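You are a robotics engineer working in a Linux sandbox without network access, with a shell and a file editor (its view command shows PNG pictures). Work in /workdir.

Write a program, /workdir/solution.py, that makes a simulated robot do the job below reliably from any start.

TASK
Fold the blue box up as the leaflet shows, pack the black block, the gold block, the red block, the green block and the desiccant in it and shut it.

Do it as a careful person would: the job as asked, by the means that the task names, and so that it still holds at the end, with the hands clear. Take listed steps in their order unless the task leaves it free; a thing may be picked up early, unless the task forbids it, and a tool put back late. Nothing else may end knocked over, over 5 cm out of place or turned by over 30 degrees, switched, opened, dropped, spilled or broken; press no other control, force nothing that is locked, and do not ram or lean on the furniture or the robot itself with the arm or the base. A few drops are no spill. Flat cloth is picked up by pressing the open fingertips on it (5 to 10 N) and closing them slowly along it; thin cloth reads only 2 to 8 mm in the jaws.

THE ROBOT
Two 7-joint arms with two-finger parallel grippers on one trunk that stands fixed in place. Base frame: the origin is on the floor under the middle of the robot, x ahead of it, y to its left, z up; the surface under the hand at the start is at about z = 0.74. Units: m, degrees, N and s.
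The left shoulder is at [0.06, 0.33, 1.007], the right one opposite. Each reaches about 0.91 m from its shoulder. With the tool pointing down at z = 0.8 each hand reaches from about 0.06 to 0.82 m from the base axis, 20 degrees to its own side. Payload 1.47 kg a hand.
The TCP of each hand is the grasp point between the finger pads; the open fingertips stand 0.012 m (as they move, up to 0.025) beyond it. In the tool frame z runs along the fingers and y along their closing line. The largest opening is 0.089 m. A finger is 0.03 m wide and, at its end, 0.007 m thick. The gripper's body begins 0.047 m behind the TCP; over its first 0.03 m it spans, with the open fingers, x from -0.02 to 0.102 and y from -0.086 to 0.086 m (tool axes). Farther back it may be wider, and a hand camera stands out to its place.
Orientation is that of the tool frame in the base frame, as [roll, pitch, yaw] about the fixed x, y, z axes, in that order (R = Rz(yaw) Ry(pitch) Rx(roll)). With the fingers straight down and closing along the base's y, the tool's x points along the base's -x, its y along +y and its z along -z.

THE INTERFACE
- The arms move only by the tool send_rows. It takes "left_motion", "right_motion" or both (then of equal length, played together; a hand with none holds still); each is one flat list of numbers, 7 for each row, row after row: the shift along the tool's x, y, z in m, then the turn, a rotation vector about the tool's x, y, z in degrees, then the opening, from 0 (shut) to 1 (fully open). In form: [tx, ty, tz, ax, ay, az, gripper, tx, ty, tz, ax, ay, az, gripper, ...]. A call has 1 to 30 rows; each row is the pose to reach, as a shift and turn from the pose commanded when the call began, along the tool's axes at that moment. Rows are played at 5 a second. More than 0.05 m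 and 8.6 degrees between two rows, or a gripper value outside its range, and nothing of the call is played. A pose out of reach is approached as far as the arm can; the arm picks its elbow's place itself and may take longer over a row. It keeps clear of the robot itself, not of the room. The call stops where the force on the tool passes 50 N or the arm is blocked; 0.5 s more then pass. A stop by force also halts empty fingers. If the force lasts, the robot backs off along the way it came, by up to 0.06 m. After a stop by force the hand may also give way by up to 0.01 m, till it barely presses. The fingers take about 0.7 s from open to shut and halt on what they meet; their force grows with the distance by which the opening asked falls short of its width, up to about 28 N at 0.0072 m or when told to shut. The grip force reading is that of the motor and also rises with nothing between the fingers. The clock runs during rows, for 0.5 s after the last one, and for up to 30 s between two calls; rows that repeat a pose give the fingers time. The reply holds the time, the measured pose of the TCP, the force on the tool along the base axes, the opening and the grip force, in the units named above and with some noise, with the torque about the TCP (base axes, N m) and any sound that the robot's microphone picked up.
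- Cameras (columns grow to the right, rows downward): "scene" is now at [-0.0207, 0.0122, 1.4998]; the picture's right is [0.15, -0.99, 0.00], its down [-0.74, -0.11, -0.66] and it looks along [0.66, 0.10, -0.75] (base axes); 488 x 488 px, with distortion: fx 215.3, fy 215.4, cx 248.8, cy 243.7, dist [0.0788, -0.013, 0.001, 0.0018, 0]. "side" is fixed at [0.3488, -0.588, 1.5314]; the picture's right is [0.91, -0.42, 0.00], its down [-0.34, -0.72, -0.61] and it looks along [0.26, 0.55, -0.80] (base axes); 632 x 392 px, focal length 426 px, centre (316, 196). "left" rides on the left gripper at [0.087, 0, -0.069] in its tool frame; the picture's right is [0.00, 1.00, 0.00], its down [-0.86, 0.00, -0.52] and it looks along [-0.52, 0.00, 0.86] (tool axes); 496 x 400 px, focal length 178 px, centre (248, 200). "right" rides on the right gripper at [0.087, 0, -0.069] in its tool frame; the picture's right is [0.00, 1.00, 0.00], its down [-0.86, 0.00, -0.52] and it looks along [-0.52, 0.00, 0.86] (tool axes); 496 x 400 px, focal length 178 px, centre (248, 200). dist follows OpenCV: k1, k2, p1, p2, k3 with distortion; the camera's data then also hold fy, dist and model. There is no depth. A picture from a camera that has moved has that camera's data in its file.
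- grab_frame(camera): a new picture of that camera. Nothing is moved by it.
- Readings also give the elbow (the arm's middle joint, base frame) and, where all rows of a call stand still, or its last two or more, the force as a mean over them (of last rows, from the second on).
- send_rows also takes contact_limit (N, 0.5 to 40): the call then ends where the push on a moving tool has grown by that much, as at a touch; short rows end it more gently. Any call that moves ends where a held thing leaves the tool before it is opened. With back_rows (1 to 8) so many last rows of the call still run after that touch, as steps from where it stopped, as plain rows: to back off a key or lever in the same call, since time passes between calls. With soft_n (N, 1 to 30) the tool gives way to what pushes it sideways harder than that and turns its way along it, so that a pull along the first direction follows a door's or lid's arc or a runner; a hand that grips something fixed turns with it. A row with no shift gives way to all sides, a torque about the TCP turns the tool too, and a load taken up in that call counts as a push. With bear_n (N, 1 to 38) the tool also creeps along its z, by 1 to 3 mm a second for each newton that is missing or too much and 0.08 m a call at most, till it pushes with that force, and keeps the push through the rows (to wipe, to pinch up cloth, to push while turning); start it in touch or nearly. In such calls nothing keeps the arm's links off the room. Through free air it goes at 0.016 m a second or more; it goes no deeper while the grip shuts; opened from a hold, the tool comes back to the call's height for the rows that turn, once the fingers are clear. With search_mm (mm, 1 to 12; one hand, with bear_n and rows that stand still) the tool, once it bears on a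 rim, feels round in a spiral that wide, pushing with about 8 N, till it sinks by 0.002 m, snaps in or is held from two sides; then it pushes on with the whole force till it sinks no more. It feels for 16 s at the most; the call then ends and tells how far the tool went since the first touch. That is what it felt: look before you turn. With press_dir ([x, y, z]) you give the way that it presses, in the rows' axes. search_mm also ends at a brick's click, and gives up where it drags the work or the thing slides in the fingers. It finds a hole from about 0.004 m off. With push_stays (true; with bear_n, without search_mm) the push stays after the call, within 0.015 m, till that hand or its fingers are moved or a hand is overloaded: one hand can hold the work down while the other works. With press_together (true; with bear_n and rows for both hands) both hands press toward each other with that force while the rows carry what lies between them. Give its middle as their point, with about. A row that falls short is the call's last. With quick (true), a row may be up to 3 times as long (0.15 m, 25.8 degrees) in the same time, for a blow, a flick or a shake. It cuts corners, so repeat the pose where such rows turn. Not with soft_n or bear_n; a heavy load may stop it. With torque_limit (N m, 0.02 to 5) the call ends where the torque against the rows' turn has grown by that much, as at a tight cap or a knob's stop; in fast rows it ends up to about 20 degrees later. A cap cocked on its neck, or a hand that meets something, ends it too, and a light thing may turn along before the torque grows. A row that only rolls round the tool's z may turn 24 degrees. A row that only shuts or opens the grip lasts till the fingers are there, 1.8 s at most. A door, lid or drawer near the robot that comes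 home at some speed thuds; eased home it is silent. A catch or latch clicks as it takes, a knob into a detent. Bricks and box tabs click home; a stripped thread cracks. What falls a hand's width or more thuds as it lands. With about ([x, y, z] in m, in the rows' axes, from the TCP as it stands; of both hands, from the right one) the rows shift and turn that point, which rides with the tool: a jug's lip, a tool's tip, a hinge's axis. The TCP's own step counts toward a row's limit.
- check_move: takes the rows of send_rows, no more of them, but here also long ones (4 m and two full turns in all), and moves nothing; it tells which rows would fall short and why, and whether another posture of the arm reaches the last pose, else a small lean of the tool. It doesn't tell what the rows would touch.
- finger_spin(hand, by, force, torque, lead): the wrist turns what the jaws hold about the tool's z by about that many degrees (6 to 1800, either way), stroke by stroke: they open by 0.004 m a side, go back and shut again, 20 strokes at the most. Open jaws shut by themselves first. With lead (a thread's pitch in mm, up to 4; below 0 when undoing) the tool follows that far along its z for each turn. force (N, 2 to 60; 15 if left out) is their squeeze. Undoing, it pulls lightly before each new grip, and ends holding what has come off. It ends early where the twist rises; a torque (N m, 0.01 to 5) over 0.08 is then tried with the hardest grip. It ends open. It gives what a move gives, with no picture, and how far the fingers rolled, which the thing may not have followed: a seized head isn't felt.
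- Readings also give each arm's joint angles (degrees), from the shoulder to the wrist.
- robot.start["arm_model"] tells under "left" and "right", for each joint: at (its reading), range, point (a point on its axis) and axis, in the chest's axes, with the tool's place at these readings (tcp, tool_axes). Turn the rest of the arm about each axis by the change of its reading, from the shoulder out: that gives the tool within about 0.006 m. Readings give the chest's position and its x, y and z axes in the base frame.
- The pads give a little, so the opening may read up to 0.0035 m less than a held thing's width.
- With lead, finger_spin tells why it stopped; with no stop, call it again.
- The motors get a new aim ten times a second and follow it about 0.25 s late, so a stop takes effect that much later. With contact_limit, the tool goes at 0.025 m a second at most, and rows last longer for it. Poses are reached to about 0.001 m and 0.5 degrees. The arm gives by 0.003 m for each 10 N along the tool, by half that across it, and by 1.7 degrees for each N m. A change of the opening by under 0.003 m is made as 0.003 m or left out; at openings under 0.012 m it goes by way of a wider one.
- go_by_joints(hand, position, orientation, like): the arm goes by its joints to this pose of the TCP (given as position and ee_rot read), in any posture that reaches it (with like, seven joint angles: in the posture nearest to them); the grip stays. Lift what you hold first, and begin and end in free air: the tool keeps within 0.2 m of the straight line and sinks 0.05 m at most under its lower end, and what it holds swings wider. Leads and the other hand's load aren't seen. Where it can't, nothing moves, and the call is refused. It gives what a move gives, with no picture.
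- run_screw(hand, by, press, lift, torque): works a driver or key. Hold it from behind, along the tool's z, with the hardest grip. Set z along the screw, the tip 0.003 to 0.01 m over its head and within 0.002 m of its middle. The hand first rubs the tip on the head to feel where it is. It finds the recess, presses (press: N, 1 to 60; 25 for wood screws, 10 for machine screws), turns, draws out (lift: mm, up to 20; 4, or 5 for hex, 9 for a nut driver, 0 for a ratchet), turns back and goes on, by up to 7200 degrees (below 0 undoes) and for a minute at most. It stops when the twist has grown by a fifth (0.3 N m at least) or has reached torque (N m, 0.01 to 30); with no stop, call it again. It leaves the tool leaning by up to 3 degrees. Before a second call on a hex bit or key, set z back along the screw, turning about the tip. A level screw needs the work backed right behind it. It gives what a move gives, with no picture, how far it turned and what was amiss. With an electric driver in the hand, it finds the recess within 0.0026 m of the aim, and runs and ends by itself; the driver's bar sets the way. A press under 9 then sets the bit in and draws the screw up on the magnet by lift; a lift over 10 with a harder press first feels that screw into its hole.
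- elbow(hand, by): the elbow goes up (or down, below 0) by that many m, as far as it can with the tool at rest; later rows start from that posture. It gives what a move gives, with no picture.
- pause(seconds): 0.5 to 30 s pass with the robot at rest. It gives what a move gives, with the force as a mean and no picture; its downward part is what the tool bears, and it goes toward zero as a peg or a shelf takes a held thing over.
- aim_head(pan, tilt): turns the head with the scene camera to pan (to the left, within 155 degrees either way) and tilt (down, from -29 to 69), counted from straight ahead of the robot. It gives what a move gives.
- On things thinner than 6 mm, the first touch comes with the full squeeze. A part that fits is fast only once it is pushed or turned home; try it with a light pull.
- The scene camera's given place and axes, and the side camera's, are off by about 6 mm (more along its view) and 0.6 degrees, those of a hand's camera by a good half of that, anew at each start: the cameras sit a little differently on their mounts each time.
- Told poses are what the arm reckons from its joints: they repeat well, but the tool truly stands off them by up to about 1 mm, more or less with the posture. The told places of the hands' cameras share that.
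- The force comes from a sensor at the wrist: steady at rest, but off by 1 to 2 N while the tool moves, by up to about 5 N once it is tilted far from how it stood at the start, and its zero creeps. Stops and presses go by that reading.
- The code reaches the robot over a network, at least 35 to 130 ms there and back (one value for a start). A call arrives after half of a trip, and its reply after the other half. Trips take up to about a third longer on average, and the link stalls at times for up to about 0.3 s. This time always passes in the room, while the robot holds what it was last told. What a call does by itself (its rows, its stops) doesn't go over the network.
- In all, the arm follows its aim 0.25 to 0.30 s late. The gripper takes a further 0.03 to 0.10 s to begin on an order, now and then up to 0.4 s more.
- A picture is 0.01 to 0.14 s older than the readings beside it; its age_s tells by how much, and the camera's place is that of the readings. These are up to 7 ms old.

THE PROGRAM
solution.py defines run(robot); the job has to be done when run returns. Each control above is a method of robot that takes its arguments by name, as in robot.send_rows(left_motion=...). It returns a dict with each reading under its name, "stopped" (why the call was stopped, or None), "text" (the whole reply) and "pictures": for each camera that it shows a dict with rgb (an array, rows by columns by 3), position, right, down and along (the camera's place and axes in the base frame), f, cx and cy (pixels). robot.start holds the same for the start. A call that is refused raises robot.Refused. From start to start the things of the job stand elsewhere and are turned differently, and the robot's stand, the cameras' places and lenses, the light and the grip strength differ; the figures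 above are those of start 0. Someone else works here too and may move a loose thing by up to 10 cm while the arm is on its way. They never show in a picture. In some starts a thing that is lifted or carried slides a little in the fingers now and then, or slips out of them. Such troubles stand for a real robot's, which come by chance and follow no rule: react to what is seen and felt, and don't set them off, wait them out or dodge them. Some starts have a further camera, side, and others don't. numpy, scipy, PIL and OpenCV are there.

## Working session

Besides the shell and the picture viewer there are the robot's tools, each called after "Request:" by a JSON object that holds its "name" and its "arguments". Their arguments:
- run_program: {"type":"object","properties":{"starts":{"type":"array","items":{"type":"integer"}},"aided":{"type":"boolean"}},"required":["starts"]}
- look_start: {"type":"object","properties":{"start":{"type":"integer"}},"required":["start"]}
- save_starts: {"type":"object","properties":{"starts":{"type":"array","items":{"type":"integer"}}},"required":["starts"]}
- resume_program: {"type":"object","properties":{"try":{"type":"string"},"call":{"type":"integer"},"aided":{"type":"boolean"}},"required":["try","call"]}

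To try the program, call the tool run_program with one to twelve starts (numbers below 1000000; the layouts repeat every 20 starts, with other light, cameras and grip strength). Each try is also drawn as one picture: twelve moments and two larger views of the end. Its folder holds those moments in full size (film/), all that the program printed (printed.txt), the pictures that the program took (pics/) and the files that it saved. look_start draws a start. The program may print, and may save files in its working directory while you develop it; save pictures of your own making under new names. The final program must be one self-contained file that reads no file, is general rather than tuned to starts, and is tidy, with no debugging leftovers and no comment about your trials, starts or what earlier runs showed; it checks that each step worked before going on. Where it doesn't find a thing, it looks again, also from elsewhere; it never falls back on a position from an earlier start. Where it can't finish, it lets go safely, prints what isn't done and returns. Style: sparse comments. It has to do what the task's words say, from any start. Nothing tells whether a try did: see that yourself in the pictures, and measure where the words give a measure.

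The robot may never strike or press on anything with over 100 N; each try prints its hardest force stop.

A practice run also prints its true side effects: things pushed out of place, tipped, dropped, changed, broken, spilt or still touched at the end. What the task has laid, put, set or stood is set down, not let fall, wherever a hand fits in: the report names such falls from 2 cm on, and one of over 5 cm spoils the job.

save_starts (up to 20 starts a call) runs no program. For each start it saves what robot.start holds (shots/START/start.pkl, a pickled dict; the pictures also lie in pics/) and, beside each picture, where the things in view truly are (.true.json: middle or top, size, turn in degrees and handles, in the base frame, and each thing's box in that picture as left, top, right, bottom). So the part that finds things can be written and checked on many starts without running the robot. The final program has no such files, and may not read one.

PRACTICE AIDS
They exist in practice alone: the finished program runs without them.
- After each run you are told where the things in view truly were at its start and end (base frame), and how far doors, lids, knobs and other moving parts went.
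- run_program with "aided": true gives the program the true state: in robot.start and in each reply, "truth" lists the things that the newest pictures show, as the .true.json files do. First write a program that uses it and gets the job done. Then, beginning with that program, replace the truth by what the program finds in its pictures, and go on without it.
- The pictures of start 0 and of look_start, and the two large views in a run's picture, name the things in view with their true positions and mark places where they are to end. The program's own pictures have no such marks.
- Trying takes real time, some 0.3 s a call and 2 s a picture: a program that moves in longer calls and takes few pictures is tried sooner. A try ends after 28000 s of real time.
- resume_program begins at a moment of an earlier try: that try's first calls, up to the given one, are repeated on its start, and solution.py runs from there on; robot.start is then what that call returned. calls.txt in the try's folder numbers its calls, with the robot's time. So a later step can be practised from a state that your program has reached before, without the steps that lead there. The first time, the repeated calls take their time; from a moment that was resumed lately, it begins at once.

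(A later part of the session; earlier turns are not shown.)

```bash
cd /workdir && cat core.py
```

```text
"""Folds the blue roll-end box from its flat blank, packs it and shuts it.

Lengths are in mm. Most places are given in the box's frame: the origin is under the middle of its
base, u (x) runs across it away from the robot, v (y) toward its front wall, and z up from the bench.
"""
import re
from contextlib import suppress

import numpy as np
import cv2
from scipy.ndimage import median_filter
from scipy.optimize import least_squares
from scipy.spatial.transform import Rotation as Rot

HANDS = ('left', 'right')
OTHER = {'left': 'right', 'right': 'left'}
OWN = {'left': 1, 'right': -1}
X, Y, Z = np.eye(3)
STROKE = 88.8


class Mishap(Exception):
    """A step went wrong and may be tried again."""


class Failed(Exception):
    """The job can't be finished."""


def vec(*a):
    return np.array(a, float)


def cos(a):
    return np.cos(np.radians(a))


def sin(a):
    return np.sin(np.radians(a))


def bearing(p):
    return np.degrees(np.arctan2(p[1], p[0]))


def wrap(a, period=360.):
    return (a + period / 2) % period - period / 2


def turn(axis, deg):
    return Rot.from_rotvec(np.radians(deg) * np.asarray(axis, float)).as_matrix()


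# ---------------------------------------------------------------- the hands

def tool(cam, lean=0., toward=0.):
    """Fingers down, camera at azimuth cam, wrist leaning toward an azimuth."""
    return turn(vec(-sin(toward), cos(toward), 0), lean) @ turn(Z, cam) @ np.diag([1., -1, -1])


def tip_length(g):
    """How far the fingertips stand beyond the TCP at an opening."""
    return np.sqrt(52.5 ** 2 - (44.4 * g - 9.7) ** 2) - 27.4


def pad(point, R, g, side):
    """Way point that puts the end of the pad on the given side at a point."""
    y = R[:, 1] * np.sign(R[:, 1] @ side)
    return np.asarray(point, float) - y * g * STROKE / 2, R, g


def hand_points(width):
    """Points on the outline of a hand, in the tool's axes from its tip."""
    s = np.arange(0, 80, 5.)
    out = width / 2 + np.interp(s, (0, 18, 22, 40, 46, 52, 61), (6.7, 6.7, 12.5, 13, 20, 30, 38))
    points = [(x, side * y, -d) for d, y in zip(s, out) for side in (-1, 1) for x in (-15, -5, 5, 15)]
    points += [(x, side * width / 2, 0) for side in (-1, 1) for x in (-15, 0, 15)]
    for d in np.arange(60, 260, 12.):
        a, b = np.interp(d, (60, 90, 160), (22, 24, 48)), np.interp(d, (60, 90, 110), (45, 58, 48))
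        points += [(a * np.clip(1.2 * cos(t), -1, 1), b * sin(t), -d) for t in range(0, 360, 30)]
    points += [(x, y, -d) for x in (72, 87, 102) for y in (-16, 0, 16) for d in (70, 85, 102)]
    points += [(x, 0, -d) for x, d in ((65, 105), (55, 120), (45, 135))]
    return np.array(points, float)


class Arms:
    """Moves the fingertips through way points (tip, axes, opening) in a movable frame."""

    def __init__(self, robot):
        self.robot, self.last, self.clicks = robot, robot.start, 0
        self.origin, self.axes = np.zeros(3), np.eye(3)
        self.aim = {h: self.measured(h) for h in HANDS}
        self.grip = {h: min(1., self.width(h) / STROKE) for h in HANDS}
        self.zero = {h: np.zeros(3) for h in HANDS}
        chest, axes = np.array(self.last['chest position']), np.array(self.last['chest axes'])
        self.shoulder = {h: 1000 * (chest + axes.T @ self.last['arm_model'][h]['point'][0]) for h in HANDS}

    def call(self, name, **args):
        try:
            reply = getattr(self.robot, name)(**args)
        except self.robot.Refused as refusal:
            raise Mishap(str(refusal))
        self.last = {**self.last, **reply}
        self.clicks += sum(line.count('click') for line in re.findall('heard:.*', reply['text']))
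        return reply  #D

    def measured(self, h):
        return (1000 * np.array(self.last[h + '_position']),
                Rot.from_euler('xyz', self.last[h + '_ee_rot'], degrees=True).as_matrix())

    def width(self, h):
        return 1000 * self.last[h + '_width']

    def force(self, h):
        return self.axes.T @ (np.array(self.last[h + '_ft_force']) - self.zero[h])

    def tare(self, *hands):
        """In free air: take the pose as read for the pose commanded, and zero the force."""
        for h in hands:
            self.aim[h] = self.measured(h)
            self.zero[h] = np.array(self.last[h + '_ft_force'])

    def inside(self, point):
        return self.axes.T @ (point - self.origin)

    def local(self, p, R, g):
        return self.inside(p + R[:, 2] * tip_length(g)), self.axes.T @ R, g

    def way(self, h, measured=False):
        return self.local(*self.measured(h) if measured else self.aim[h], self.grip[h])

    def tip(self, h):
        return self.way(h, True)[0]

    def bodies(self, h):
        """A hand's fingers, body and camera and its forearm, as clouds of points in the base frame."""
        p, R = self.measured(h)
        shape = hand_points(self.width(h) + 4)
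        points = (shape * (1.15, 1.15, 1) + Z * tip_length(self.width(h) / STROKE)) @ R.T + p
        wrist, ball = p - 247 * R[:, 2], 55 * np.r_[np.eye(3), -np.eye(3)]
        arm = [c + ball for c in np.linspace(wrist, 1000 * np.array(self.last[h + '_elbow']), 6)]
        x, _, z = shape.T
        return [points[z > -62], points[(z <= -60) & (x < 50)], points[x > 40], np.vstack(arm)]

    def stretch(self, h, way, frame=None):
        """How far the arm is from being stretched out at a way point."""
        origin, axes = frame or (self.origin, self.axes)
        z = axes @ way[1][:, 2]
        wrist = origin + axes @ way[0] - z * (247 + tip_length(way[2])) - self.shoulder[h]
        return 640 - np.hypot(np.linalg.norm(np.cross(wrist, z), axis=-1) - 76, wrist @ z)

    def poses(self, ways, step, twist):
        paths = {}
        for h, points in ways.items():
            path = [self.way(h)]
            for w in [points] if isinstance(points, tuple) else points:
                w = [old if new is None else new for new, old in zip(tuple(w) + (None, None), path[-1])]
                path.append((np.asarray(w[0], float), w[1], w[2]))
            paths[h] = path
        count = max(map(len, paths.values()))
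        out = {h: [] for h in paths}
        for i in range(1, count):
            legs = {h: (p[min(i - 1, len(p) - 1)], p[min(i, len(p) - 1)]) for h, p in paths.items()}
            spin = {h: Rot.from_matrix(a[1].T @ b[1]).as_rotvec() for h, (a, b) in legs.items()}
            n = max(max(np.linalg.norm(b[0] - a[0]) / step, np.degrees(np.linalg.norm(spin[h])) / twist,
                        abs(b[2] - a[2]) / 0.25) for h, (a, b) in legs.items())
            if n < 1e-3 and i < count - 1:
                continue
            n = max(1, int(np.ceil(n - 1e-6)))
            for h, (a, b) in legs.items():
                for t in np.arange(1, n + 1) / n:
                    R = a[1] @ Rot.from_rotvec(spin[h] * t).as_matrix()
                    g = a[2] + (b[2] - a[2]) * t
                    p = a[0] + (b[0] - a[0]) * t - R[:, 2] * tip_length(g)
                    out[h].append((self.origin + self.axes @ p, self.axes @ R, g))
        return out

    def rows(self, h, poses):
        p0, R0 = self.aim[h]
        return [float(x) for p, R, g in poses for x in
                (*R0.T @ (p - p0) / 1000, *Rot.from_matrix(R0.T @ R).as_rotvec(degrees=True), np.clip(g, 0, 1))]

    def go(self, step=35., twist=8., rest=0, carrying=False, slack=4., contact_limit=None, **ways):
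        """Plays the ways of one hand or both; a stop, or falling short by more than slack, is a mishap."""
        poses = {h: p + p[-1:] * rest for h, p in self.poses(ways, step, twist).items()}
        while any(poses.values()):
            part = {h: p[:24] for h, p in poses.items()}
            self.call('send_rows', **{h + '_motion': self.rows(h, p) for h, p in part.items()},
                      **{'contact_limit': contact_limit} if contact_limit else {})
            stop = self.last['stopped']
            row = re.search(r'row (\d+)', stop or '')
            for h, p in part.items():
                played = min(int(row.group(1)) if row else 24, len(p))
                short = re.search(h + r' hand out of reach.*', self.last['text'])
                self.aim[h] = self.measured(h) if stop or short else p[-1][:2]
                self.grip[h] = p[played - 1][2]
                poses[h] = poses[h][played:] or (p[-1:] if stop else [])
            # A stop also takes the push off a hand that stood still.
            for h in set(HANDS) - set(part) if stop else ():
                poses[h] = [(*self.aim[h], self.grip[h])] * len(poses[OTHER[h]])
                self.aim[h] = self.measured(h)
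            if stop and (carrying or 'held thing' not in stop):
                raise Mishap(stop)
            if 1000 * max(map(float, re.findall(r'short by ([\d.]+) m', self.last['text'])), default=0) > slack:
                raise Mishap('a hand fell short of its aim')

    def shift(self, h, by, g=None, **args):
        self.go(**{h: (self.way(h)[0] + by, None, g)}, **args)

    def wait(self, seconds=0.5):
        self.call('pause', seconds=seconds)

    def posture(self, h, R):
        """The tool's tilt, and the camera's azimuth in the base frame as the wrist has to count it."""
        tilt = Rot.align_vectors([-R[:, 2]], [Z])[0]
        cam = bearing(self.axes @ tilt.inv().as_matrix() @ R[:, 0])
        return np.append(tilt.as_rotvec(), wrap(cam + 25 * OWN[h]) - 25 * OWN[h])

    def swing(self, h, R):
        """Orientations on the way to R that turn the camera round as the wrist allows."""
        ends = self.posture(h, self.way(h)[1]), self.posture(h, R)
        return [Rot.from_rotvec(e[:3]).as_matrix() @ self.axes.T @ tool(e[3]) for e in np.linspace(*ends, 5)[1:]]

    def wound(self, h):
        """Whether the shoulder is bent the way in which its first joint ends before the arm is stretched."""
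        q = self.last[h + '_joint angles']
        return q[1] < 0 and (abs(q[0]) > 50 or q[1] < -8) or abs(q[4]) > 130

    def unwind(self, h):
        side, height = OWN[h], max(self.measured(h)[0][2], self.origin[2] + 220)
        cam = np.clip(self.posture(h, self.way(h)[1])[3], -90, 90)
        spot = vec(*(self.shoulder[h] + vec(440, side * 30, 0))[:2], height)
        p, R = self.way(h)[0], self.swing(h, self.axes.T @ tool(cam))
        p, goal = vec(*p[:2], height - self.origin[2]), self.inside(spot)
        self.go(**{h: [(p,)] + [(p + (goal - p) * (i + 1) / 4, Q) for i, Q in enumerate(R)]}, step=45, slack=300)
        self.call('go_by_joints', hand=h, position=list((spot + vec(70, 0, -30)) / 1000),
                  orientation=[180., 0., float(cam)], like=[-4., 12., 0., 105., 0., 62., float(side * cam - 4)])
        self.tare(h)

    def travel(self, height=130., far=(), **goals):
        """Takes hands up, over and to a point above their goals, keeping them apart while they turn."""
        self.go(**{h: (vec(*self.way(h)[0][:2], max(self.way(h)[0][2], height)),) for h in HANDS}, step=45, slack=60)
        goals = {h: goals.get(h, self.way(h)) for h in HANDS}
        for h in HANDS:
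            if self.wound(h) and (h in far or self.stretch(h, goals[h]) < 150):
                self.unwind(h)
        middle = sum(g[0][1] for g in goals.values()) / 2
        ways = {}
        for h in HANDS:
            a, (b, R, g) = self.way(h)[0], goals[h]
            b = vec(*b[:2], max(b[2], height))
            c, d = (vec(p[0], middle + OWN[h] * max(OWN[h] * (p[1] - middle), 140), p[2]) for p in (a, b))
            ways[h] = [(c,)] + [(c + (d - c) * (i + 1) / 4, Q, g) for i, Q in enumerate(self.swing(h, R))] + [(b,)]
        self.go(**ways, step=45, twist=8.4, rest=1, slack=60)
        self.tare(*HANDS)

    def lower(self, h, way):
        """Goes to a way point, feeling for anything in the way over the last stretch."""
        back = self.way(h)[0] - way[0]
        self.go(**{h: (way[0] + back * 50 / max(np.linalg.norm(back), 50), *way[1:])})
        self.go(**{h: way}, step=10, rest=1, contact_limit=15)

    def press(self, h, point, R, force=25., bias=(0, 0, 0), g=0.):
        """Bears down on the card at a point, with no sideways drag but bias."""
        point = np.asarray(point, float) + Z * (15 * abs(R[2, 0]) + 5 * abs(R[2, 1]))
        self.lower(h, (point + Z * 8, R, g))
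        self.tare(h)
        self.go(**{h: (point - Z * 2, R, g)}, step=5, rest=1)
        for goal in (0.6 * force,) + (force,) * 5:
            f = self.force(h) + np.asarray(bias) * goal / force
            more = goal - f[2]
            drag = f * (1 + max(more, 0) / max(f[2], 8.))
            if goal == force and abs(more) < 2.5 and np.hypot(*f[:2]) < 2.5:
                break
            self.shift(h, vec(*np.clip(0.7 * drag[:2], -8, 8), -np.clip(more / 2.2, -5, 5)), rest=1)

    def release(self, h, up=90):
        self.go(**{h: (self.tip(h) + Z * 2,)}, step=4)
        self.shift(h, Z * up, slack=30)
```

```bash
cd /workdir && cat eyes.py dev.py faults.py; cat t16.py
```

```text
# ---------------------------------------------------------------- the blank as a hinged model

SIDE = {1: 'far', -1: 'near'}
END = {1: 'front', -1: 'back'}


def blank():
    """Each panel's parent and flat outline, which begins with its crease. u runs across, v to the front."""
    strip = lambda a, b, root, end: [(-root, a), (root, a), (end, b), (-end, b)]
    panels = {'base': (None, strip(-86.5, 86.5, 81.5, 81.5)),
              'front wall': ('base', strip(86.5, 136, 82, 82)),
              'wall top': ('front wall', strip(136, 143, 82, 82)),
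              'inner wall': ('wall top', strip(143, 190.5, 78.5, 76)),
              'back wall': ('base', strip(-86.5, -135.5, 81.5, 81.5)),
              'lid': ('back wall', strip(-135.5, -298.5, 77.5, 77.5)),
              'flap': ('lid', strip(-298.5, -340, 73, 61))}
    for s, side in SIDE.items():
        for name, parent, outline in (
                (' side', 'base', [(81.5, -83.5), (81.5, 84.5), (129.5, 84.5), (129.5, -83.5)]),
                (' front ear', side + ' side', [(84.5, 84.5), (128.5, 84.5), (128.5, 124), (118, 144), (84.5, 144)]),
                (' back ear', side + ' side', [(84.5, -83.5), (128.5, -83.5), (128.5, -119), (118.5, -139), (84.5, -139)]),
                (' wing', 'lid', [(77.5, -141), (77.5, -291), (118.5, -276), (118.5, -185), (106, -162), (92, -149)])):
            panels[side + name] = parent, [(s * u, v) for u, v in outline]
    return panels


class Panel:
    def __init__(self, parent, outline):
        self.parent = parent
        self.corners = np.c_[outline, np.full(len(outline), 1.5)]
        self.edges = np.roll(self.corners, -1, 0) - self.corners
        normals = np.cross(self.edges, Z) / np.linalg.norm(self.edges, axis=1)[:, None]
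        self.normals = normals * np.sign(normals[0] @ (self.corners[0] - self.corners.mean(0)))
        self.limits = (self.normals * self.corners).sum(1)
        self.axis = np.cross(Z, self.normals[0])
        rim = [(c + e * t, n) for c, e, n in zip(self.corners, self.edges, self.normals)
               for t in np.linspace(0, 1, int(np.linalg.norm(e) / 6) + 2)[1:-1]]
        self.rim, self.outward = np.array(rim).transpose(1, 0, 2)

    def holds(self, points):
        return (points @ self.normals.T <= self.limits).all(1)

    def meet(self, name, panels):
        """Marks which points of the rim are cut edges and which lie on a crease."""
        beside = {n: p.holds(self.rim + 3.5 * self.outward) for n, p in panels.items()}
        self.cut = ~np.any(list(beside.values()), 0)
        self.creases = {name if n == self.parent else n: on for n, on in beside.items()
                        if n == self.parent or panels[n].parent == name}


PANELS = {name: Panel(*shape) for name, shape in blank().items()}
for _name, _panel in PANELS.items():
    _panel.meet(_name, PANELS)


def frames(state):
    """Turn and shift that take each panel from the flat blank to where it is."""
    out = {'base': (turn(Z, state['yaw']), vec(state['x'], state['y'], state['z']))}
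    for name, panel in PANELS.items():
        if panel.parent:
            (R, t), Q = out[panel.parent], turn(panel.axis, state[name])
            out[name] = R @ Q, t + R @ (panel.corners[0] - Q @ panel.corners[0])
    return out


def hits(poses, eye, points, beyond):
    """Which rays from the eye pass through a panel before the points, or at all."""
    met = np.zeros(len(points), bool)
    for name, (R, t) in poses.items():
        normals, limits = np.r_[PANELS[name].normals, [Z, -Z]], np.r_[PANELS[name].limits, 3, 0]
        rate = (points - eye) @ R @ normals.T + 1e-9
        k = (limits - normals @ ((eye - t) @ R)) / rate
        enter, leave = np.where(rate < 0, k, 0).max(1), np.where(rate > 0, k, np.inf).min(1)
        met |= (enter < leave) & (beyond | ((1 - enter) * np.linalg.norm(points - eye, axis=1) > 2))
    return met


class View:
    """A picture with its camera; fix is the camera's shift (mm) and turn (degrees) on its mount."""

    def __init__(self, name, picture, width=0., fix=np.zeros(6), wood=None):
        self.name, self.fix, self.wood, self.kinds = name, fix, wood, None
        self.rgb = cv2.GaussianBlur(picture['rgb'].astype(np.float32), (0, 0), 0.6)
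        self.told = 1000 * np.array(picture['position']), np.array([picture[k] for k in ('right', 'down', 'along')]).T
        self.f, self.centre = vec(picture['f'], picture.get('fy', picture['f'])), vec(picture['cx'], picture['cy'])
        self.dist = picture.get('dist')
        red, _, blue = self.rgb.transpose(2, 0, 1)
        self.tone = blue - red
        self.blue = np.clip((self.tone / (blue + red + 20) - 0.12) / 0.12, 0, 1)
        self.free = np.ones(red.shape, np.float32)
        if name in HANDS:
            hand = (hand_points(width + 2) + Z * tip_length(width / STROKE) - vec(87, 0, -69)) @ CAMERA_AXES
            finger = (hand[:, 2] > 20) & (hand_points(0)[:, 2] > -62)
            for side in (-1, 1):
                part = hand[finger & (side * hand[:, 0] > 0)]
                hull = cv2.convexHull((part[:, :2] / part[:, 2:] * self.f + self.centre).astype(np.int32))
                cv2.fillConvexPoly(self.free, hull, 0)
            self.free[int(self.centre[1] + 0.66 * self.f[1]):] = 0
        self.free = cv2.erode(self.free, np.ones((9, 9)), borderValue=0)

    def hide(self, points):
        """Leaves out the part of the picture that a convex body covers."""
        p, R = self.pose()
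        points = points[(points - p) @ R[:, 2] > 15]
        if len(points) > 2:
            cv2.fillConvexPoly(self.free, cv2.convexHull(np.int32(self.project(points))), 0)

    def pose(self):
        p, R = self.told
        return p + R @ self.fix[:3], R @ Rot.from_rotvec(self.fix[3:], degrees=True).as_matrix()

    def project(self, points):
        p, R = self.pose()
        c = (points - p) @ R
        xy = c[..., :2] / np.maximum(c[..., 2:], 1.)
        if self.dist is not None:
            k1, k2, p1, p2, k3 = self.dist
            xy = np.clip(xy, -1.7, 1.7)
            r2 = (xy ** 2).sum(-1, keepdims=True)
            xy = xy * (1 + r2 * (k1 + r2 * (k2 + r2 * k3)) + 2 * (xy @ vec(p2, p1))[..., None]) + r2 * vec(p2, p1)
        return xy * self.f + self.centre - 0.5

    @staticmethod
    def read(image, pixels):
        flat = np.clip(pixels, -9, 9999).astype(np.float32).reshape(len(pixels), -1, 2)
        return cv2.remap(image, flat, None, cv2.INTER_LINEAR).reshape(pixels.shape[:-1] + image.shape[2:])

    def across(self, points, along, outward):
        """Pixels of edge points and the directions that lead out of the edge there."""
        at = self.project(points)
        tangent = self.project(points + along) - at
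        normal = tangent[:, ::-1] * (1, -1) / (np.linalg.norm(tangent, axis=1, keepdims=True) + 1e-9)
        return at, normal * np.sign(((self.project(points + outward) - at) * normal).sum(1, keepdims=True))

    def find_edges(self, image, at, normal, reach):
        """Offsets (pixels) to where the image falls most steeply, and how steeply."""
        steps = np.arange(-reach - 1.5, reach + 1.6, 0.5)
        line = at[:, None] + normal[:, None] * steps[:, None]
        profile = self.read(image, line)
        fall = (profile[:, :-4] - profile[:, 4:]) * (self.read(self.free, line[:, 2:-2]) > 0.9)
        i = 1 + (fall * (1 - 0.35 * (steps[2:-2] / reach) ** 2))[:, 1:-1].argmax(1)
        a, b, c = (fall[np.arange(len(i)), i + k] for k in (-1, 0, 1))
        offset = steps[i + 2] + 0.5 * np.clip(0.5 * (c - a) / np.maximum(2 * b - a - c, 1e-3), -1, 1)
        return offset, b * (np.minimum(a, c) > 0)


CAMERA_AXES = np.array([[0, 1, 0], [-0.857, 0, -0.515], [-0.515, 0, 0.857]]).T


def outline(view, state, names=PANELS):
    """Points where a blue face should end in a view: panel, flat point, pixel, direction out."""
    poses, eye = frames(state), view.pose()[0]
    parts = []
    for name in names:
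        panel, (R, t) = PANELS[name], poses[name]
        seen_from = (eye - t) @ R - panel.rim
        seen_from /= np.linalg.norm(seen_from, axis=1, keepdims=True)
        mitre = sum(on * np.tan(np.radians(min(state[crease], 100) / 2)) for crease, on in panel.creases.items())
        flat = panel.rim + 1.5 * np.sign(seen_from[:, 2:]) * (Z - mitre[:, None] * panel.outward)
        cut = panel.cut & ((seen_from * panel.outward).sum(1) > 0.45)
        facing = (abs(seen_from[:, 2]) > 0.12) & (mitre * np.sign(seen_from[:, 2]) < 0.25)
        parts.append((np.full(len(flat), list(PANELS).index(name)), flat, flat @ R.T + t, panel.outward @ R.T,
                      np.cross(panel.outward, Z) @ R.T, cut, facing))
    index, flat, points, outward, along, cut, facing = map(np.concatenate, zip(*parts))
    at, normal = view.across(points, along, outward)
    beside = np.cross(points - eye, along)
    beside *= (2.5 * np.sign((beside * outward).sum(1)) / np.linalg.norm(beside, axis=1))[:, None]
    bare = ~hits(poses, eye, points + beside, True)
    keep = (bare | cut) & facing & ~hits(poses, eye, points, False) & (view.read(view.free, at) > 0.9)
    return index[keep], flat[keep], at[keep], normal[keep]


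def fit(views, state, loose, calibrate=False, reaches=(9, 5, 3, 2)):
    """Fits the values named in loose (with their spreads) to the edges in the views."""
    names = list(loose)
    cameras = sorted({v.name for v in views}) if calibrate else []
    spread = np.r_[[loose[n] for n in names], np.tile([4, 4, 4, 0.4, 0.4, 0.4], len(cameras))]
    prior = np.r_[[state[n] for n in names], np.zeros(6 * len(cameras))]

    def apply(x):
        values = prior + spread * x
        for v in views:
            if v.name in cameras:
                v.fix = values[len(names) + 6 * cameras.index(v.name):][:6]
        return {**state, **dict(zip(names, values))}

    def offsets(x):
        R, t = map(np.array, zip(*frames(apply(x)).values()))
        for v, i, flat, goal, normal in matches:
            points = np.einsum('nij,nj->ni', R[i], flat) + t[i]
            yield v, points, ((v.project(points) - goal) * normal).sum(1)

    def misfit(x, scale):
        off = np.concatenate([part[2] for part in offsets(x)])
        return np.r_[x, np.sign(off) * scale * np.sqrt(np.log1p((off / scale) ** 2))]

    x = np.zeros(len(prior))
    for reach in reaches:
        matches, count = [], 0
        now = apply(x)
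        for v in views:
            i, flat, at, normal = outline(v, now)
            if len(i):
                offset, fall = v.find_edges(v.tone, at, normal, reach)
                goal = at + normal * offset[:, None]
                good = (fall > 16) & (v.read(v.blue, goal - 2 * normal) > 0.5)
                matches.append((v, i[good], flat[good], goal[good], normal[good]))
                count += len(i)
        if sum(len(m[1]) for m in matches) < 25:
            return state, 0.
        result = least_squares(misfit, x, args=(0.25 * reach,), max_nfev=12)
        x = result.x
    close = np.concatenate([abs(off) < np.maximum(0.9, 1.3 * v.f[0] / np.linalg.norm(p - v.told[0], axis=1))
                            for v, p, off in offsets(x)])
    return apply(x), close.sum() / max(count, 100)


GRID = np.stack(np.meshgrid(np.arange(100, 1050, 4.), np.arange(-800, 800, 4.), 0., indexing='ij'), -1)[:, :, 0]


def search(views, state, yaws):
    """Where on the table the box, folded as in state, covers the most blue."""
    maps = []
    for v in views:
        pixels = v.project(GRID + Z * (state['z'] + 3))
        maps.append(v.read((v.blue - 0.4 * (v.tone < -25)) * v.free, pixels))
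    best = (0., state)
    for yaw in yaws:
        score = 0.
        for v, seen in zip(views, maps):
            eye, shade = v.pose()[0], np.zeros((201, 201), np.float32)
            for name, (R, t) in frames({**state, 'yaw': yaw}).items():
                rays = PANELS[name].corners @ R.T + t - eye
                ground = eye + rays * (state['z'] + 3 - eye[2]) / np.minimum(rays[:, 2:], -20)
                cv2.fillConvexPoly(shade, np.int32((ground[:, 1::-1] - (state['y'], state['x'])) / 4 + 100.5), 1)
            score = score + cv2.filter2D(seen, -1, shade, borderType=cv2.BORDER_CONSTANT)
        cell = np.unravel_index(score.argmax(), score.shape)
        if score[cell] > best[0]:
            best = score[cell], {**state, 'x': GRID[cell][0], 'y': GRID[cell][1], 'yaw': yaw}
    return best[1], 16 * best[0]


def scan(views, state, name):
    """Turns a crease to where the edges of its panel, and of those on it, show best."""
    names = [name]
    for child, panel in PANELS.items():
        if panel.parent in names:
            names.append(child)

    def support(angle):
        score = 0.
        for v in views:
            _, _, at, normal = outline(v, {**state, name: angle}, names)
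            if len(at):
                fall = v.find_edges(v.tone, at, normal, 2)[1]
                score += (np.clip(fall / 30, 0, 1) * v.read(v.blue, at - 3 * normal) - 0.25).sum()
        return score

    low, high = (-45, 6 if state[name] < 0 else 126) if 'ear' in name else (-6, 126)
    return {**state, name: max(np.arange(low, high, 1. if 'lid' in names else 3.), key=support)}

import pickle, time
_t0 = time.time()
_log = open('log.txt', 'w'); _rec = open('rec.pkl', 'wb')
def print(*a): _log.write(' '.join(str(x) for x in a)+'\n'); _log.flush()
def fm(a): return '['+' '.join('%.0f' % x if abs(x) >= 20 else '%.1f' % x for x in a)+']'
def short(n): return ''.join(w[0] for w in n.split()).upper() if ' ' in n else n

class Dev(Job):
    def __init__(s, robot):
        s.T = {}; super().__init__(robot); s.keep(robot.start)
    def keep(s, o):
        for t in o.get('truth') or []:
            s.T[t['name'].replace('blue box ', '').replace('left', 'far').replace('right', 'near').replace('lid wing', 'wing').replace('lid flap', 'flap')] = dict(t, t=s.last['time'])
    def call(s, name, **args):
        try: o = super().call(name, **args)
        except Mishap as e: print('   REFUSED', name, e); raise
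        s.keep(o); s.calls = getattr(s, 'calls', 0) + 1
        pickle.dump({k: v for k, v in o.items() if k not in ('pictures', 'truth') or name == 'grab_frame' and k != 'truth'} | {'call': name, 'box': s.box, 'fix': s.fix, 'wood': s.wood, 'T': {k: v for k, v in s.T.items() if s.last['time'] - v['t'] < 1}, 'time': s.last['time'], 'w': [s.width(h) for h in HANDS]}, _rec); _rec.flush()
        odd = [l[:200] for l in o['text'].split('\n') if not l.startswith(('time', 'left_', 'right_', 'chest', 'head', 'left joints', 'right joints', 'stops so far')) and 'as much as was asked' not in l]
        if odd and name not in ('grab_frame', 'go_by_joints'): print('   !!', s.last['time'], odd)
    def fresh(s): return {k: v for k, v in s.T.items() if s.last['time'] - v['t'] < 0.9}
    def note(s, tag, *more, hands=(), names=()):
        T = s.fresh()
        if tag == 'STEP': more += ('call', s.calls, 'real %.0f cpu %.0f' % (time.time() - _t0, time.process_time()))
        print('%5.1f' % s.last['time'], tag, *more, *['%s%s F%s w%.0f' % (h[0], fm(s.tip(h)), fm(s.force(h)), s.width(h)) for h in hands],
              *['%s=%.0f' % (short(n), T[n]['now']) for n in names if n in T])
    def note_box(s, box, share):
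        T = s.fresh(); b = T.get('blue box')
        e = fm([box['x'] - 1000 * b['centre'][0], box['y'] - 1000 * b['centre'][1], wrap(box['yaw'] - b['yaw'] + 180)]) if b else ''
        bad = ['%s=%.0f/%s' % (short(n), box[n], '%.0f' % T[n]['now'] if n in T else '') for n in PANELS if n != 'base' and (abs(box[n] - s.shown.get(n, 0)) > 3 or n in T and abs(box[n] - T[n]['now']) > 3.5)]
        s.shown = dict(box)
        print('%5.1f' % s.last['time'], ' box', fm([box['x'], box['y'], box['yaw']]), '%.2f' % share, e, *bad)
    shown = {}
    def note_item(s, name, place, yaw, share):
        t = s.T.get(name)
        print('   ', name[:5], '%.2f' % share, *([] if place is None else [fm(place[:2]), fm([*(place[:2] - 1000 * vec(*t['centre'][:2])), wrap(yaw - t['yaw'], 90) * (name != 'desiccant')]) if t else '']))
    def unwind(s, h):
        q = s.last[h + '_joint angles']; super().unwind(h); s.note('unwind', h, fm(q[:3]), fm(s.last[h + '_joint angles']))

    def slip(s, h, path): pass
    def fault(s, what, again, args): pass


class Faulty(Dev):
    def __init__(s, robot):
        super().__init__(robot); s.rng = np.random.default_rng(int(1e4 * sum(abs(x) for x in robot.start['left_position'] + robot.start['right_position'])) + SEED); s.slipped = set()
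    def away(s):
        a = s.rng.uniform(0, 360); return s.rng.uniform(30, 100) * vec(cos(a), sin(a), 0)
    def fault(s, what, again, args):
        s.item = args[0] if 'packing' in what else None
        if again: return
        if s.rng.random() < PBOX:
            d, yaw = s.away(), s.rng.uniform(-20, 20); print('FAULT box', fm(d), '%.0f' % yaw)
            s.adopt({**s.box, 'x': s.box['x'] + d[0], 'y': s.box['y'] + d[1], 'yaw': s.box['yaw'] + yaw})
        elif s.item in s.items and s.rng.random() < PITEM:
            d = s.away(); d[0] = -abs(d[0]) * 0.3; print('FAULT item', fm(d))
            s.items[s.item] = s.items[s.item][0] + d, s.items[s.item][1] + s.rng.uniform(-40, 40)
    def slip(s, h, path):
        if s.rng.random() < PSLIDE:
            R = s.way(h)[1]; d = R[:, 0] * (1, 1, 0) * s.rng.uniform(-5, 5) + Z * s.rng.uniform(0, 8)
            s.go(**{h: (None, None, (s.width(h) + 8) / STROKE)}, rest=2); s.shift(h, d); s.go(**{h: (None, None, 0.)}, rest=2)
            s.note('FAULT slide', fm(d))
        if s.item in s.slipped or s.rng.random() > PSLIP: return
        s.slipped.add(s.item)
        P = s.poses({h: path}, 10, 8)[h]; k = s.rng.integers(2, len(P))
        s.go(**{h: [s.local(*p) for p in P[:k]]}, step=20)
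        s.go(**{h: (None, None, (s.width(h) + 8) / STROKE)}, rest=2)
        s.note('FAULT slip', hands=[h])
        s.shift(h, Z * 50)
        s.go(**{h: (None, None, 0.)}, rest=2)
        raise Mishap('the held thing left the tool')
Dev = Faulty
SEED, PBOX, PITEM, PSLIP, PSLIDE = 1, 0.0, 0.1, 0.3, 0.4
from t15 import *
import re,os
seen=set()
for d in sorted(glob.glob('runs/06[01]_*'))+sorted(glob.glob('runs/059_*')):
    n=int(d.split('start')[1])%20
    if n in seen and n not in (1,16,5): continue
    seen.add(n)
    job=rebuild(d[5:]); 
    L=[l for l in open(d+'/log.txt') if ' room [' in l][0]
    x,y,yaw=map(float,re.search(r'room \[(.*?)\]',L).group(1).split())
    job.adopt({**job.box,'x':x,'y':y,'yaw':yaw})
    job.note=lambda *a,**k: None
    g=better_place(job); pose=vec(x,y,yaw) if g is None else g
    frame = vec(*pose[:2], job.box['z']), turn(Z, pose[2])
    w=wing_hands(job, frame); reach = [side_worker(job, 1, frame)[1], min(w[1]), max(w[1]), w[0][1]=='left']
    job.adopt({**job.box,'x':pose[0]-1.5,'y':pose[1]-1.5,'yaw':pose[2]+.4}); g2=better_place(job)
    print(n,L[12:].strip()[:44],'->',fm(pose),fm(reach),'%.0f %.0f'%(room(job,pose,BORDER),room(job,pose,FINGERS)),None if g2 is None else fm(g2))
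```

```bash
cd /workdir && cat things.py pack2.py
```

```text
# ---------------------------------------------------------------- the bench and the things on it

ITEMS = ('black block', 'gold block', 'red block', 'green block', 'desiccant')
SIZES = dict(zip(ITEMS, [(42, 36)] * 4 + [(36, 28)]))


def ramp(x, low, high):
    return np.clip((x - low) / (high - low), 0, 1)


def colours(view):
    """How much each pixel looks like each thing, judged against the wood of the bench."""
    if not view.kinds:
        red, g, blue = np.log((view.rgb + 8) / (view.wood + 8)).astype(np.float32).transpose(2, 0, 1)
        r, b = red - g, blue - g
        wood = ramp(np.hypot(r, b), 0.17, 0.1)
        lit = wood * view.free
        g -= cv2.GaussianBlur(lit * g, (0, 0), 20) / (cv2.GaussianBlur(lit, (0, 0), 20) + 0.02)
        grey = ramp(b, 0.5, 0.38) * ramp(abs(r + 0.12), 0.3, 0.18)
        view.kinds = {'black block': grey * ramp(g, 0.3, 0.1) * ramp(b, 0.16, 0.25),
                      'gold block': ramp(b, -0.1, -0.35) * ramp(abs(r - 0.05), 0.35, 0.2),
                      'red block': ramp(r, 0.25, 0.6) * ramp(b, -0.3, -0.15),
                      'green block': ramp(r, -0.25, -0.6) * ramp(b, 0.2, 0),
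                      'desiccant': grey * ramp(g, 0.15, 0.4) * ramp(b, 0.08, 0.18),
                      'wood': wood}
    return view.kinds


def plan_view(view, image, z):
    """An image as it falls on a level plane, and where the view sees that plane."""
    pixels = view.project(GRID + Z * z)
    seen = view.read(view.free, pixels)
    return view.read(image, pixels) * seen, seen


def disc(radius, hole=-1):
    distance = 4 * np.hypot(*np.mgrid[-16:17, -16:17])
    inside = np.float32((distance <= radius) & (distance > hole))
    return inside / inside.sum()


def candidates(views, name, z, near):
    """Places where a patch of a thing's colour and size stands free on the bench or in the box."""
    width, height = SIZES[name]
    sums = np.zeros((3,) + GRID.shape[:2], np.float32)
    for v in views:
        kinds = colours(v)
        alike, seen = plan_view(v, kinds[name], z + height)
        sums += alike, plan_view(v, np.maximum(kinds['wood'], v.blue), z + height)[0], seen
    blur = lambda image, kernel: cv2.filter2D(image, -1, kernel)
    top, around = (blur(sums[0], k) / (blur(sums[2], k) + 0.2) for k in (disc(width / 2 - 2), disc(width + 14, width)))
    ground = blur(sums[1], disc(60, 36)) / (blur(sums[2], disc(60, 36)) + 0.2)
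    score = (top - around) * ramp(ground, 0.1, 0.4) * (abs(GRID - near - vec(140, -50, 0)) < (340, 520, 1e4)).all(2)
    found = []
    while len(found) < 3 and score.max() > 0.2:
        cell = np.unravel_index(score.argmax(), score.shape)
        found.append(GRID[cell] + Z * z)
        score[np.linalg.norm(GRID - GRID[cell], axis=2) < 40] = 0
    return found


def rim(name, eye, sides):
    """Points on the outline of a thing's top, or of its sides too, with the directions along and out of it."""
    width, height = SIZES[name]
    if name == 'desiccant':
        out = np.array([(cos(a), sin(a), 0) for a in range(0, 360, 15)])
        return out * width / 2 + Z * height, np.cross(Z, out), out
    half, points = vec(width - 1.4, width - 1.4, height - 0.6) / 2, []
    faces = [s * axis for axis in (X, Y, Z) for s in (1, -1)]
    lit = [(eye - Z * half - f * half) @ f > 0 if sides else f[2] > 0 for f in faces]
    for f, a in zip(faces, lit):
        for g, b in zip(faces, lit):
            if a and not b and f @ g == 0:
                points += [((Z + f + g + np.cross(f, g) * t) * half, np.cross(f, g), f + g) for t in np.linspace(-0.75, 0.75, 6)]
    return np.array(points).transpose(1, 0, 2)


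def fit_rim(views, name, place, yaw, sides, spread=(15, 15, 0.01, 25)):
    """Fits a thing's outline; gives its foot, its turn and the share of the outline that shows."""
    prior, x = np.r_[place, yaw], np.zeros(4)
    near = min(np.linalg.norm(v.told[0] - place) / v.f[0] for v in views)

    def misfit(x, scale):
        now = prior + x * spread
        off = np.concatenate([((v.project(points @ turn(Z, now[3]).T + now[:3]) - goal) * normal).sum(1)
                              for v, points, goal, normal in matches])
        return np.r_[x, np.sign(off) * scale * np.sqrt(np.log1p((off / scale) ** 2))]

    for reach in (8, 4, 2.5):
        now, matches, count = prior + x * spread, [], 0
        R = turn(Z, now[3])
        for v in views:
            points, along, out = rim(name, (v.pose()[0] - now[:3]) @ R, sides)
            at, normal = v.across(points @ R.T + now[:3], along @ R.T, out @ R.T)
            offset, fall = v.find_edges(colours(v)[name], at, normal, reach)
            good = fall > 0.35
            matches.append((v, points[good], (at + normal * offset[:, None])[good], normal[good]))
            count += (v.read(v.free, at) > 0.9).sum()
        if sum(len(m[1]) for m in matches) < 10:
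            return place, yaw, 0.
        result = least_squares(misfit, x, args=(0.3 * reach,), max_nfev=10)
        x = result.x
    now = prior + x * spread
    return now[:3], wrap(now[3], 90), (abs(misfit(x, 99)[4:]) < max(1.2, 1.7 / near)).sum() / max(count, 24)


def fit_item(views, name, places, yaw=0.):
    """The best fit of a thing near any of the places."""
    turns, coloured = (0,) if name == 'desiccant' else (0, 30, -30), name not in ('black block', 'desiccant')
    fits = [fit_rim(views, name, place, yaw + a, sides) for place in places for a in turns for sides in {False, coloured}]
    return max(fits, key=lambda f: f[2], default=(None, 0, 0.))


def find_item(views, name, levels, near):
    return fit_item(views, name, [place for z in levels for place in candidates(views, name, z, near)])


def shows(view, name, place):
    """How much of a thing's top a view shows where it should be."""
    width, height = SIZES[name]
    ring = place + np.array([(0.3 * width * cos(a), 0.3 * width * sin(a), height) for a in range(0, 360, 15)])
    return view.read(colours(view)[name] * view.free, view.project(ring)).mean()


class Bench:
    """The free top of the bench: its near edge, what bounds it behind, and the room round each place."""

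    def __init__(self, views, state, items):
        wood = np.max([plan_view(v, cv2.erode(colours(v)['wood'], np.ones((2, 2))), state['z'])[0] for v in views], 0) > 0.5
        xs, self.ys = GRID[:, 0, 0], GRID[0, :, 1]
        flat = (GRID.reshape(-1, 3) - vec(state['x'], state['y'], 0)) @ turn(Z, state['yaw'])
        card = np.any([p.holds(flat) for p in PANELS.values()], 0).reshape(wood.shape)
        card = cv2.dilate(np.uint8(card), np.ones((5, 5))) > 0
        solid = cv2.morphologyEx(np.uint8(wood), cv2.MORPH_OPEN, np.ones((3, 3))) > 0
        columns = (solid.sum(0) > 12) & (abs(self.ys - state['y']) < 550)
        self.edge = np.percentile(xs[solid.argmax(0)][columns], 25) - 4
        for place, _ in items.values():
            card |= np.linalg.norm(GRID - place * (1, 1, 0), axis=2) < 36
        top = cv2.morphologyEx(np.uint8(solid | card), cv2.MORPH_CLOSE, np.ones((7, 7))) > 0
        behind = ~top & (xs > self.edge + 200)[:, None]
        self.wall = median_filter(np.where(columns & behind.any(0), xs[behind.argmax(0)], 2000.), 5)
        self.map = wood | card | (xs < self.edge + 10)[:, None]
        self.map = cv2.morphologyEx(np.uint8(self.map), cv2.MORPH_OPEN, np.ones((2, 2)))
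        self.map = 4 * (cv2.distanceTransform(self.map, cv2.DIST_L2, 5) - cv2.distanceTransform(1 - self.map, cv2.DIST_L2, 5))

    def room(self, points):
        """Distance from points to the nearest thing lying on the bench, other than the things to pack."""
        return View.read(self.map, (points[..., 1::-1] - GRID[0, 0, 1::-1]) / 4)


# ---------------------------------------------------------------- packing

SLOTS = dict(zip(ITEMS, ((44, 31), (44, -38), (-3, 31), (-3, -38), (-48, -3.5))))


def gap(points, solids):
    """Least distance from points to boxes (middle, axes, half sizes); below zero inside."""
    least = np.inf
    for middle, axes, half in solids:
        d = np.abs((points - middle) @ axes) - half
        least = min(least, (np.linalg.norm(np.maximum(d, 0), axis=1) + np.minimum(d.max(1), 0)).min())
    return least


def item_pose(job, name):
    place, yaw = job.items[name]
    return job.inside(place), yaw - job.box['yaw']


def obstacles(job, but):
    """The box's panels and the other things, as boxes in the box's frame."""
    solids = []
    for name, (R, t) in frames({**job.box, 'x': 0, 'y': 0, 'z': 0, 'yaw': 0}).items():
        low, high = PANELS[name].corners.min(0) - Z * 1.5, PANELS[name].corners.max(0) + Z * 1.5
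        solids.append((t + R @ (low + high) / 2, R, (high - low) / 2))
    for name in set(job.items) - {but}:
        (place, yaw), (width, height) = item_pose(job, name), SIZES[name]
        shapes = [(a, 17.5, 9) for a in (0, 45, 90, 135)] if name == 'desiccant' else [(yaw, width / 2, width / 2)]
        solids += [(place + Z * height / 2, turn(Z, a), vec(x, y, height / 2)) for a, x, y in shapes]
    return solids[1:]


class Carry:
    """One way to take a thing to its slot: the hand, the camera's azimuth, the lean and the spare opening."""

    def __init__(self, job, name, h, cam, lean, spare):
        self.job, self.name, self.h, self.cam, self.lean, self.spare = job, name, h, cam, lean, spare
        self.width, self.height = SIZES[name]
        self.aside, self.sunk = 3 if name == 'desiccant' else 7, 0.

    def at(self, foot, cam, up=0.):
        point = foot + Z * (self.height / 2 - 1 + self.sunk + up) + sin(self.lean) * vec(10 * cos(cam), 10 * sin(cam), 4)
        return point, tool(cam, self.lean, cam + 180)

    def start(self):
        foot, yaw = item_pose(self.job, self.name)
        return foot, self.cam + wrap(yaw - self.cam, 90) * (self.name != 'desiccant')

    def grasp(self, up=0.):
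        return self.at(*self.start(), up) + ((self.width + self.spare) / STROKE,)

    def entry(self, up=0.):
        return self.at(vec(*SLOTS[self.name], 3) - X * self.aside, 0, up)

    def path(self):
        """Low over the bench, and no higher than it must over the wall."""
        foot, cam = self.start()
        if max(abs(foot[:2])) < 135 or foot[0] < 140:
            up = 64 if foot[1] > -90 else 110
            return [self.at(foot, cam, up - foot[2]), self.entry(up - 3), self.entry(61)]
        gate = vec(150, np.clip(foot[1], -40, 60), 0)
        via = vec(max(foot[0], 165), gate[1] - 20, 0) if foot[1] < -70 else (foot + gate) / 2
        return [self.at(foot, cam, 44), self.at(via, cam / 2, 44), self.at(gate, 0, 44),
                self.at(gate - X * 25, 0, 64), self.entry(61)]

    def clearance(self, ways, spare, solids):
        points = hand_points(self.width + spare)
        points = np.vstack([points @ R.T + p for p, R, *_ in ways])
        x, y, z = (points @ self.job.axes.T + self.job.origin * (1, 1, 0)).T
        behind = (np.interp(y, self.job.bench.ys, self.job.bench.wall) + 0.36 * z - x)[z > 40].min()
        return min(gap(points[points[:, 2] < 130], solids), 4 + behind / 3, 8)

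    def holds(self):
        return abs(self.job.width(self.h) + 1 - self.width) < 9

    def set_down(self, foot, cam, aside=0.):
        """Goes down beside a place, moves over, lowers the thing till what is under it bears it, and lets go."""
        job, h = self.job, self.h
        job.tare(h)
        try:
            job.go(**{h: self.at(foot - X * aside, cam, 7)}, step=5, carrying=True, contact_limit=10)
        except Mishap:
            early = job.tip(h)[2] - self.at(foot, cam)[0][2]
            if early > 18 or not self.holds():
                raise
            self.sunk += early + 3
        job.go(**{h: self.at(foot, cam, 4)}, step=4, carrying=True)
        for up in (0, -2.5, -5, -7.5, -10, -13):
            job.go(**{h: self.at(foot, cam, up)}, step=4, rest=1, carrying=True)
            if job.force(h)[2] > 3:
                break
        job.note('  down', up, hands=[h])  #D
        job.go(**{h: (None, None, (job.width(h) + 10) / STROKE)}, rest=2)
        job.shift(h, Z * 65)


def plan_carry(job, name):
    solids, yaw, plans = obstacles(job, name), item_pose(job, name)[1], []
    cams = np.arange(-120, 121, 20) if name == 'desiccant' else wrap(yaw + np.arange(4) * 90)
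    for cam in cams[abs(cams) < 126]:
        for lean in range(-5, 41, 5):
            carry = Carry(job, name, None, cam, lean, 0)
            path = carry.path() + [carry.entry(25), carry.entry(), carry.grasp()[:2]]
            room = min(carry.clearance(path[1:-1], 8, solids), 6)
            reach = {h: min(job.stretch(h, (*w, 0.5)) for w in path) for h in HANDS}
            h = max(HANDS, key=reach.get)
            for spare in (26, 18, 12):
                clear = carry.clearance([carry.grasp(up) for up in (0, 20, 45)], spare, solids)
                score = (min(room, clear + spare / 4 - 3, clear + 1, reach[h] / 2)
                         + 0.1 * (clear + room + spare / 3 + min(reach[h], 60) / 6 - abs(cam) / 30 - abs(lean - 15) / 5))
                plans.append((score, Carry(job, name, h, cam, lean, spare)))
                plans[-1][1].why = score, cam, lean, spare, room, clear, reach[h]  #D
    return max(plans, key=lambda p: p[0])[1]


def look_for(job, name):
    """Looks over the bench from more and more places till a thing is found."""
    views = []
    for u, v in ((40, 20), (140, 0), (120, 200), (120, -200), (-80, 0)):
        job.travel(job.top(), **{h: (vec(u, v + OWN[h] * 140, 190), tool(0, 15, 180), 1.) for h in HANDS})
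        views += job.look()
        job.spot(views[-2:], [name], (0, 39))
        if name in job.items:
            return
    raise Failed(f'the {name} is not in sight')


def sight(job, name, views, tipped=False):
    """Measures a thing from close by; True if it is about where it was thought to be."""
    least, shift, twist = (0.35, 10, 20) if tipped else (0.6, 6, 8)
    place, yaw = job.items[name]
    found = fit_item(views, name, [place], yaw)
    job.note_item(name, *found)  #D
    if found[2] < least:
        job.spot(views, [name], (0, 39))
        return False
    job.items[name] = found[:2]
    return np.linalg.norm(found[0] - place) < shift and (name == 'desiccant' or abs(wrap(found[1] - yaw, 90)) < twist)


def is_packed(job, name):
    if name not in job.items:
        return False
    foot, yaw = item_pose(job, name)
    return np.abs(foot - (*SLOTS[name], 0)).max() < 9 and (name == 'desiccant' or abs(wrap(yaw, 90)) < 15)


def take(job, name):
    """Finds a thing afresh and grips it, unless it turns out to lie in its slot."""
    for tipped in (False, False, True, True, True, True):
        if name not in job.items:
            look_for(job, name)
        if is_packed(job, name):
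            return None
        carry = plan_carry(job, name)
        h, side = carry.h, -OWN[carry.h]
        job.note('  plan', h, fm(carry.why))  #D
        aside = vec(0, side * max(250, side * carry.start()[0][1] + 310), 170), tool(0), 1.
        job.travel(job.top(), **{h: carry.grasp(), OTHER[h]: aside})
        for up in (75,) if tipped else (75, 30):
            job.go(**{h: carry.grasp(up)}, rest=1)
            if not sight(job, name, job.look(h), tipped):
                break
        else:
            break
    else:
        raise Mishap(f"the {name} doesn't show clearly")
    job.go(**{h: carry.grasp(28)}, rest=1)
    job.tare(h)
    job.go(**{h: carry.grasp()}, step=5, contact_limit=8)
    job.go(**{h: (None, None, 0.)}, rest=2)
    job.note('  grip', hands=[h])  #D
    if not carry.holds():
        raise Mishap(f"the {name} isn't in the fingers")
    return carry


def pack(job, name):
    """Carries a thing to its slot; if that goes wrong with it still in the fingers, puts it back."""
    carry = take(job, name)
    if carry is None:
        return
    h, (foot, cam), path = carry.h, carry.start(), carry.path()
    slot, box = vec(*SLOTS[name], 3), job.box
    try:
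        job.slip(h, path)  #D
        job.go(**{h: path}, step=20, carrying=True, rest=2)
        job.note('  carried', hands=[h])  #D
        try:
            job.confirm(hidden=True)
        finally:
            job.adopt(box)
        carry.set_down(slot, 0, carry.aside)
        job.items[name] = job.origin + job.axes @ slot, job.box['yaw']
    except Mishap:
        job.wait()
        if not carry.holds():
            job.items.pop(name)
            raise
        high = 20 + max(p[2] for p, _ in path)
        job.go(**{h: [(vec(*p[:2], high), R) for p, R in (job.way(h)[:2], path[0])] + path[:1]}, step=20, carrying=True, rest=2)
        carry.set_down(foot, cam)
        raise


def seen_packed(job, name):
    """Checks all that should be in the box against the last look at it."""
    for other in ITEMS:
        if is_packed(job, other):
            share = max(shows(v, other, job.items[other][0]) for v in job.views)
            job.note_item(other, *job.items[other], share)  #D
            if share < 0.7:
                sight(job, other, job.views, tipped=share > 0.35)
    return is_packed(job, name)
```

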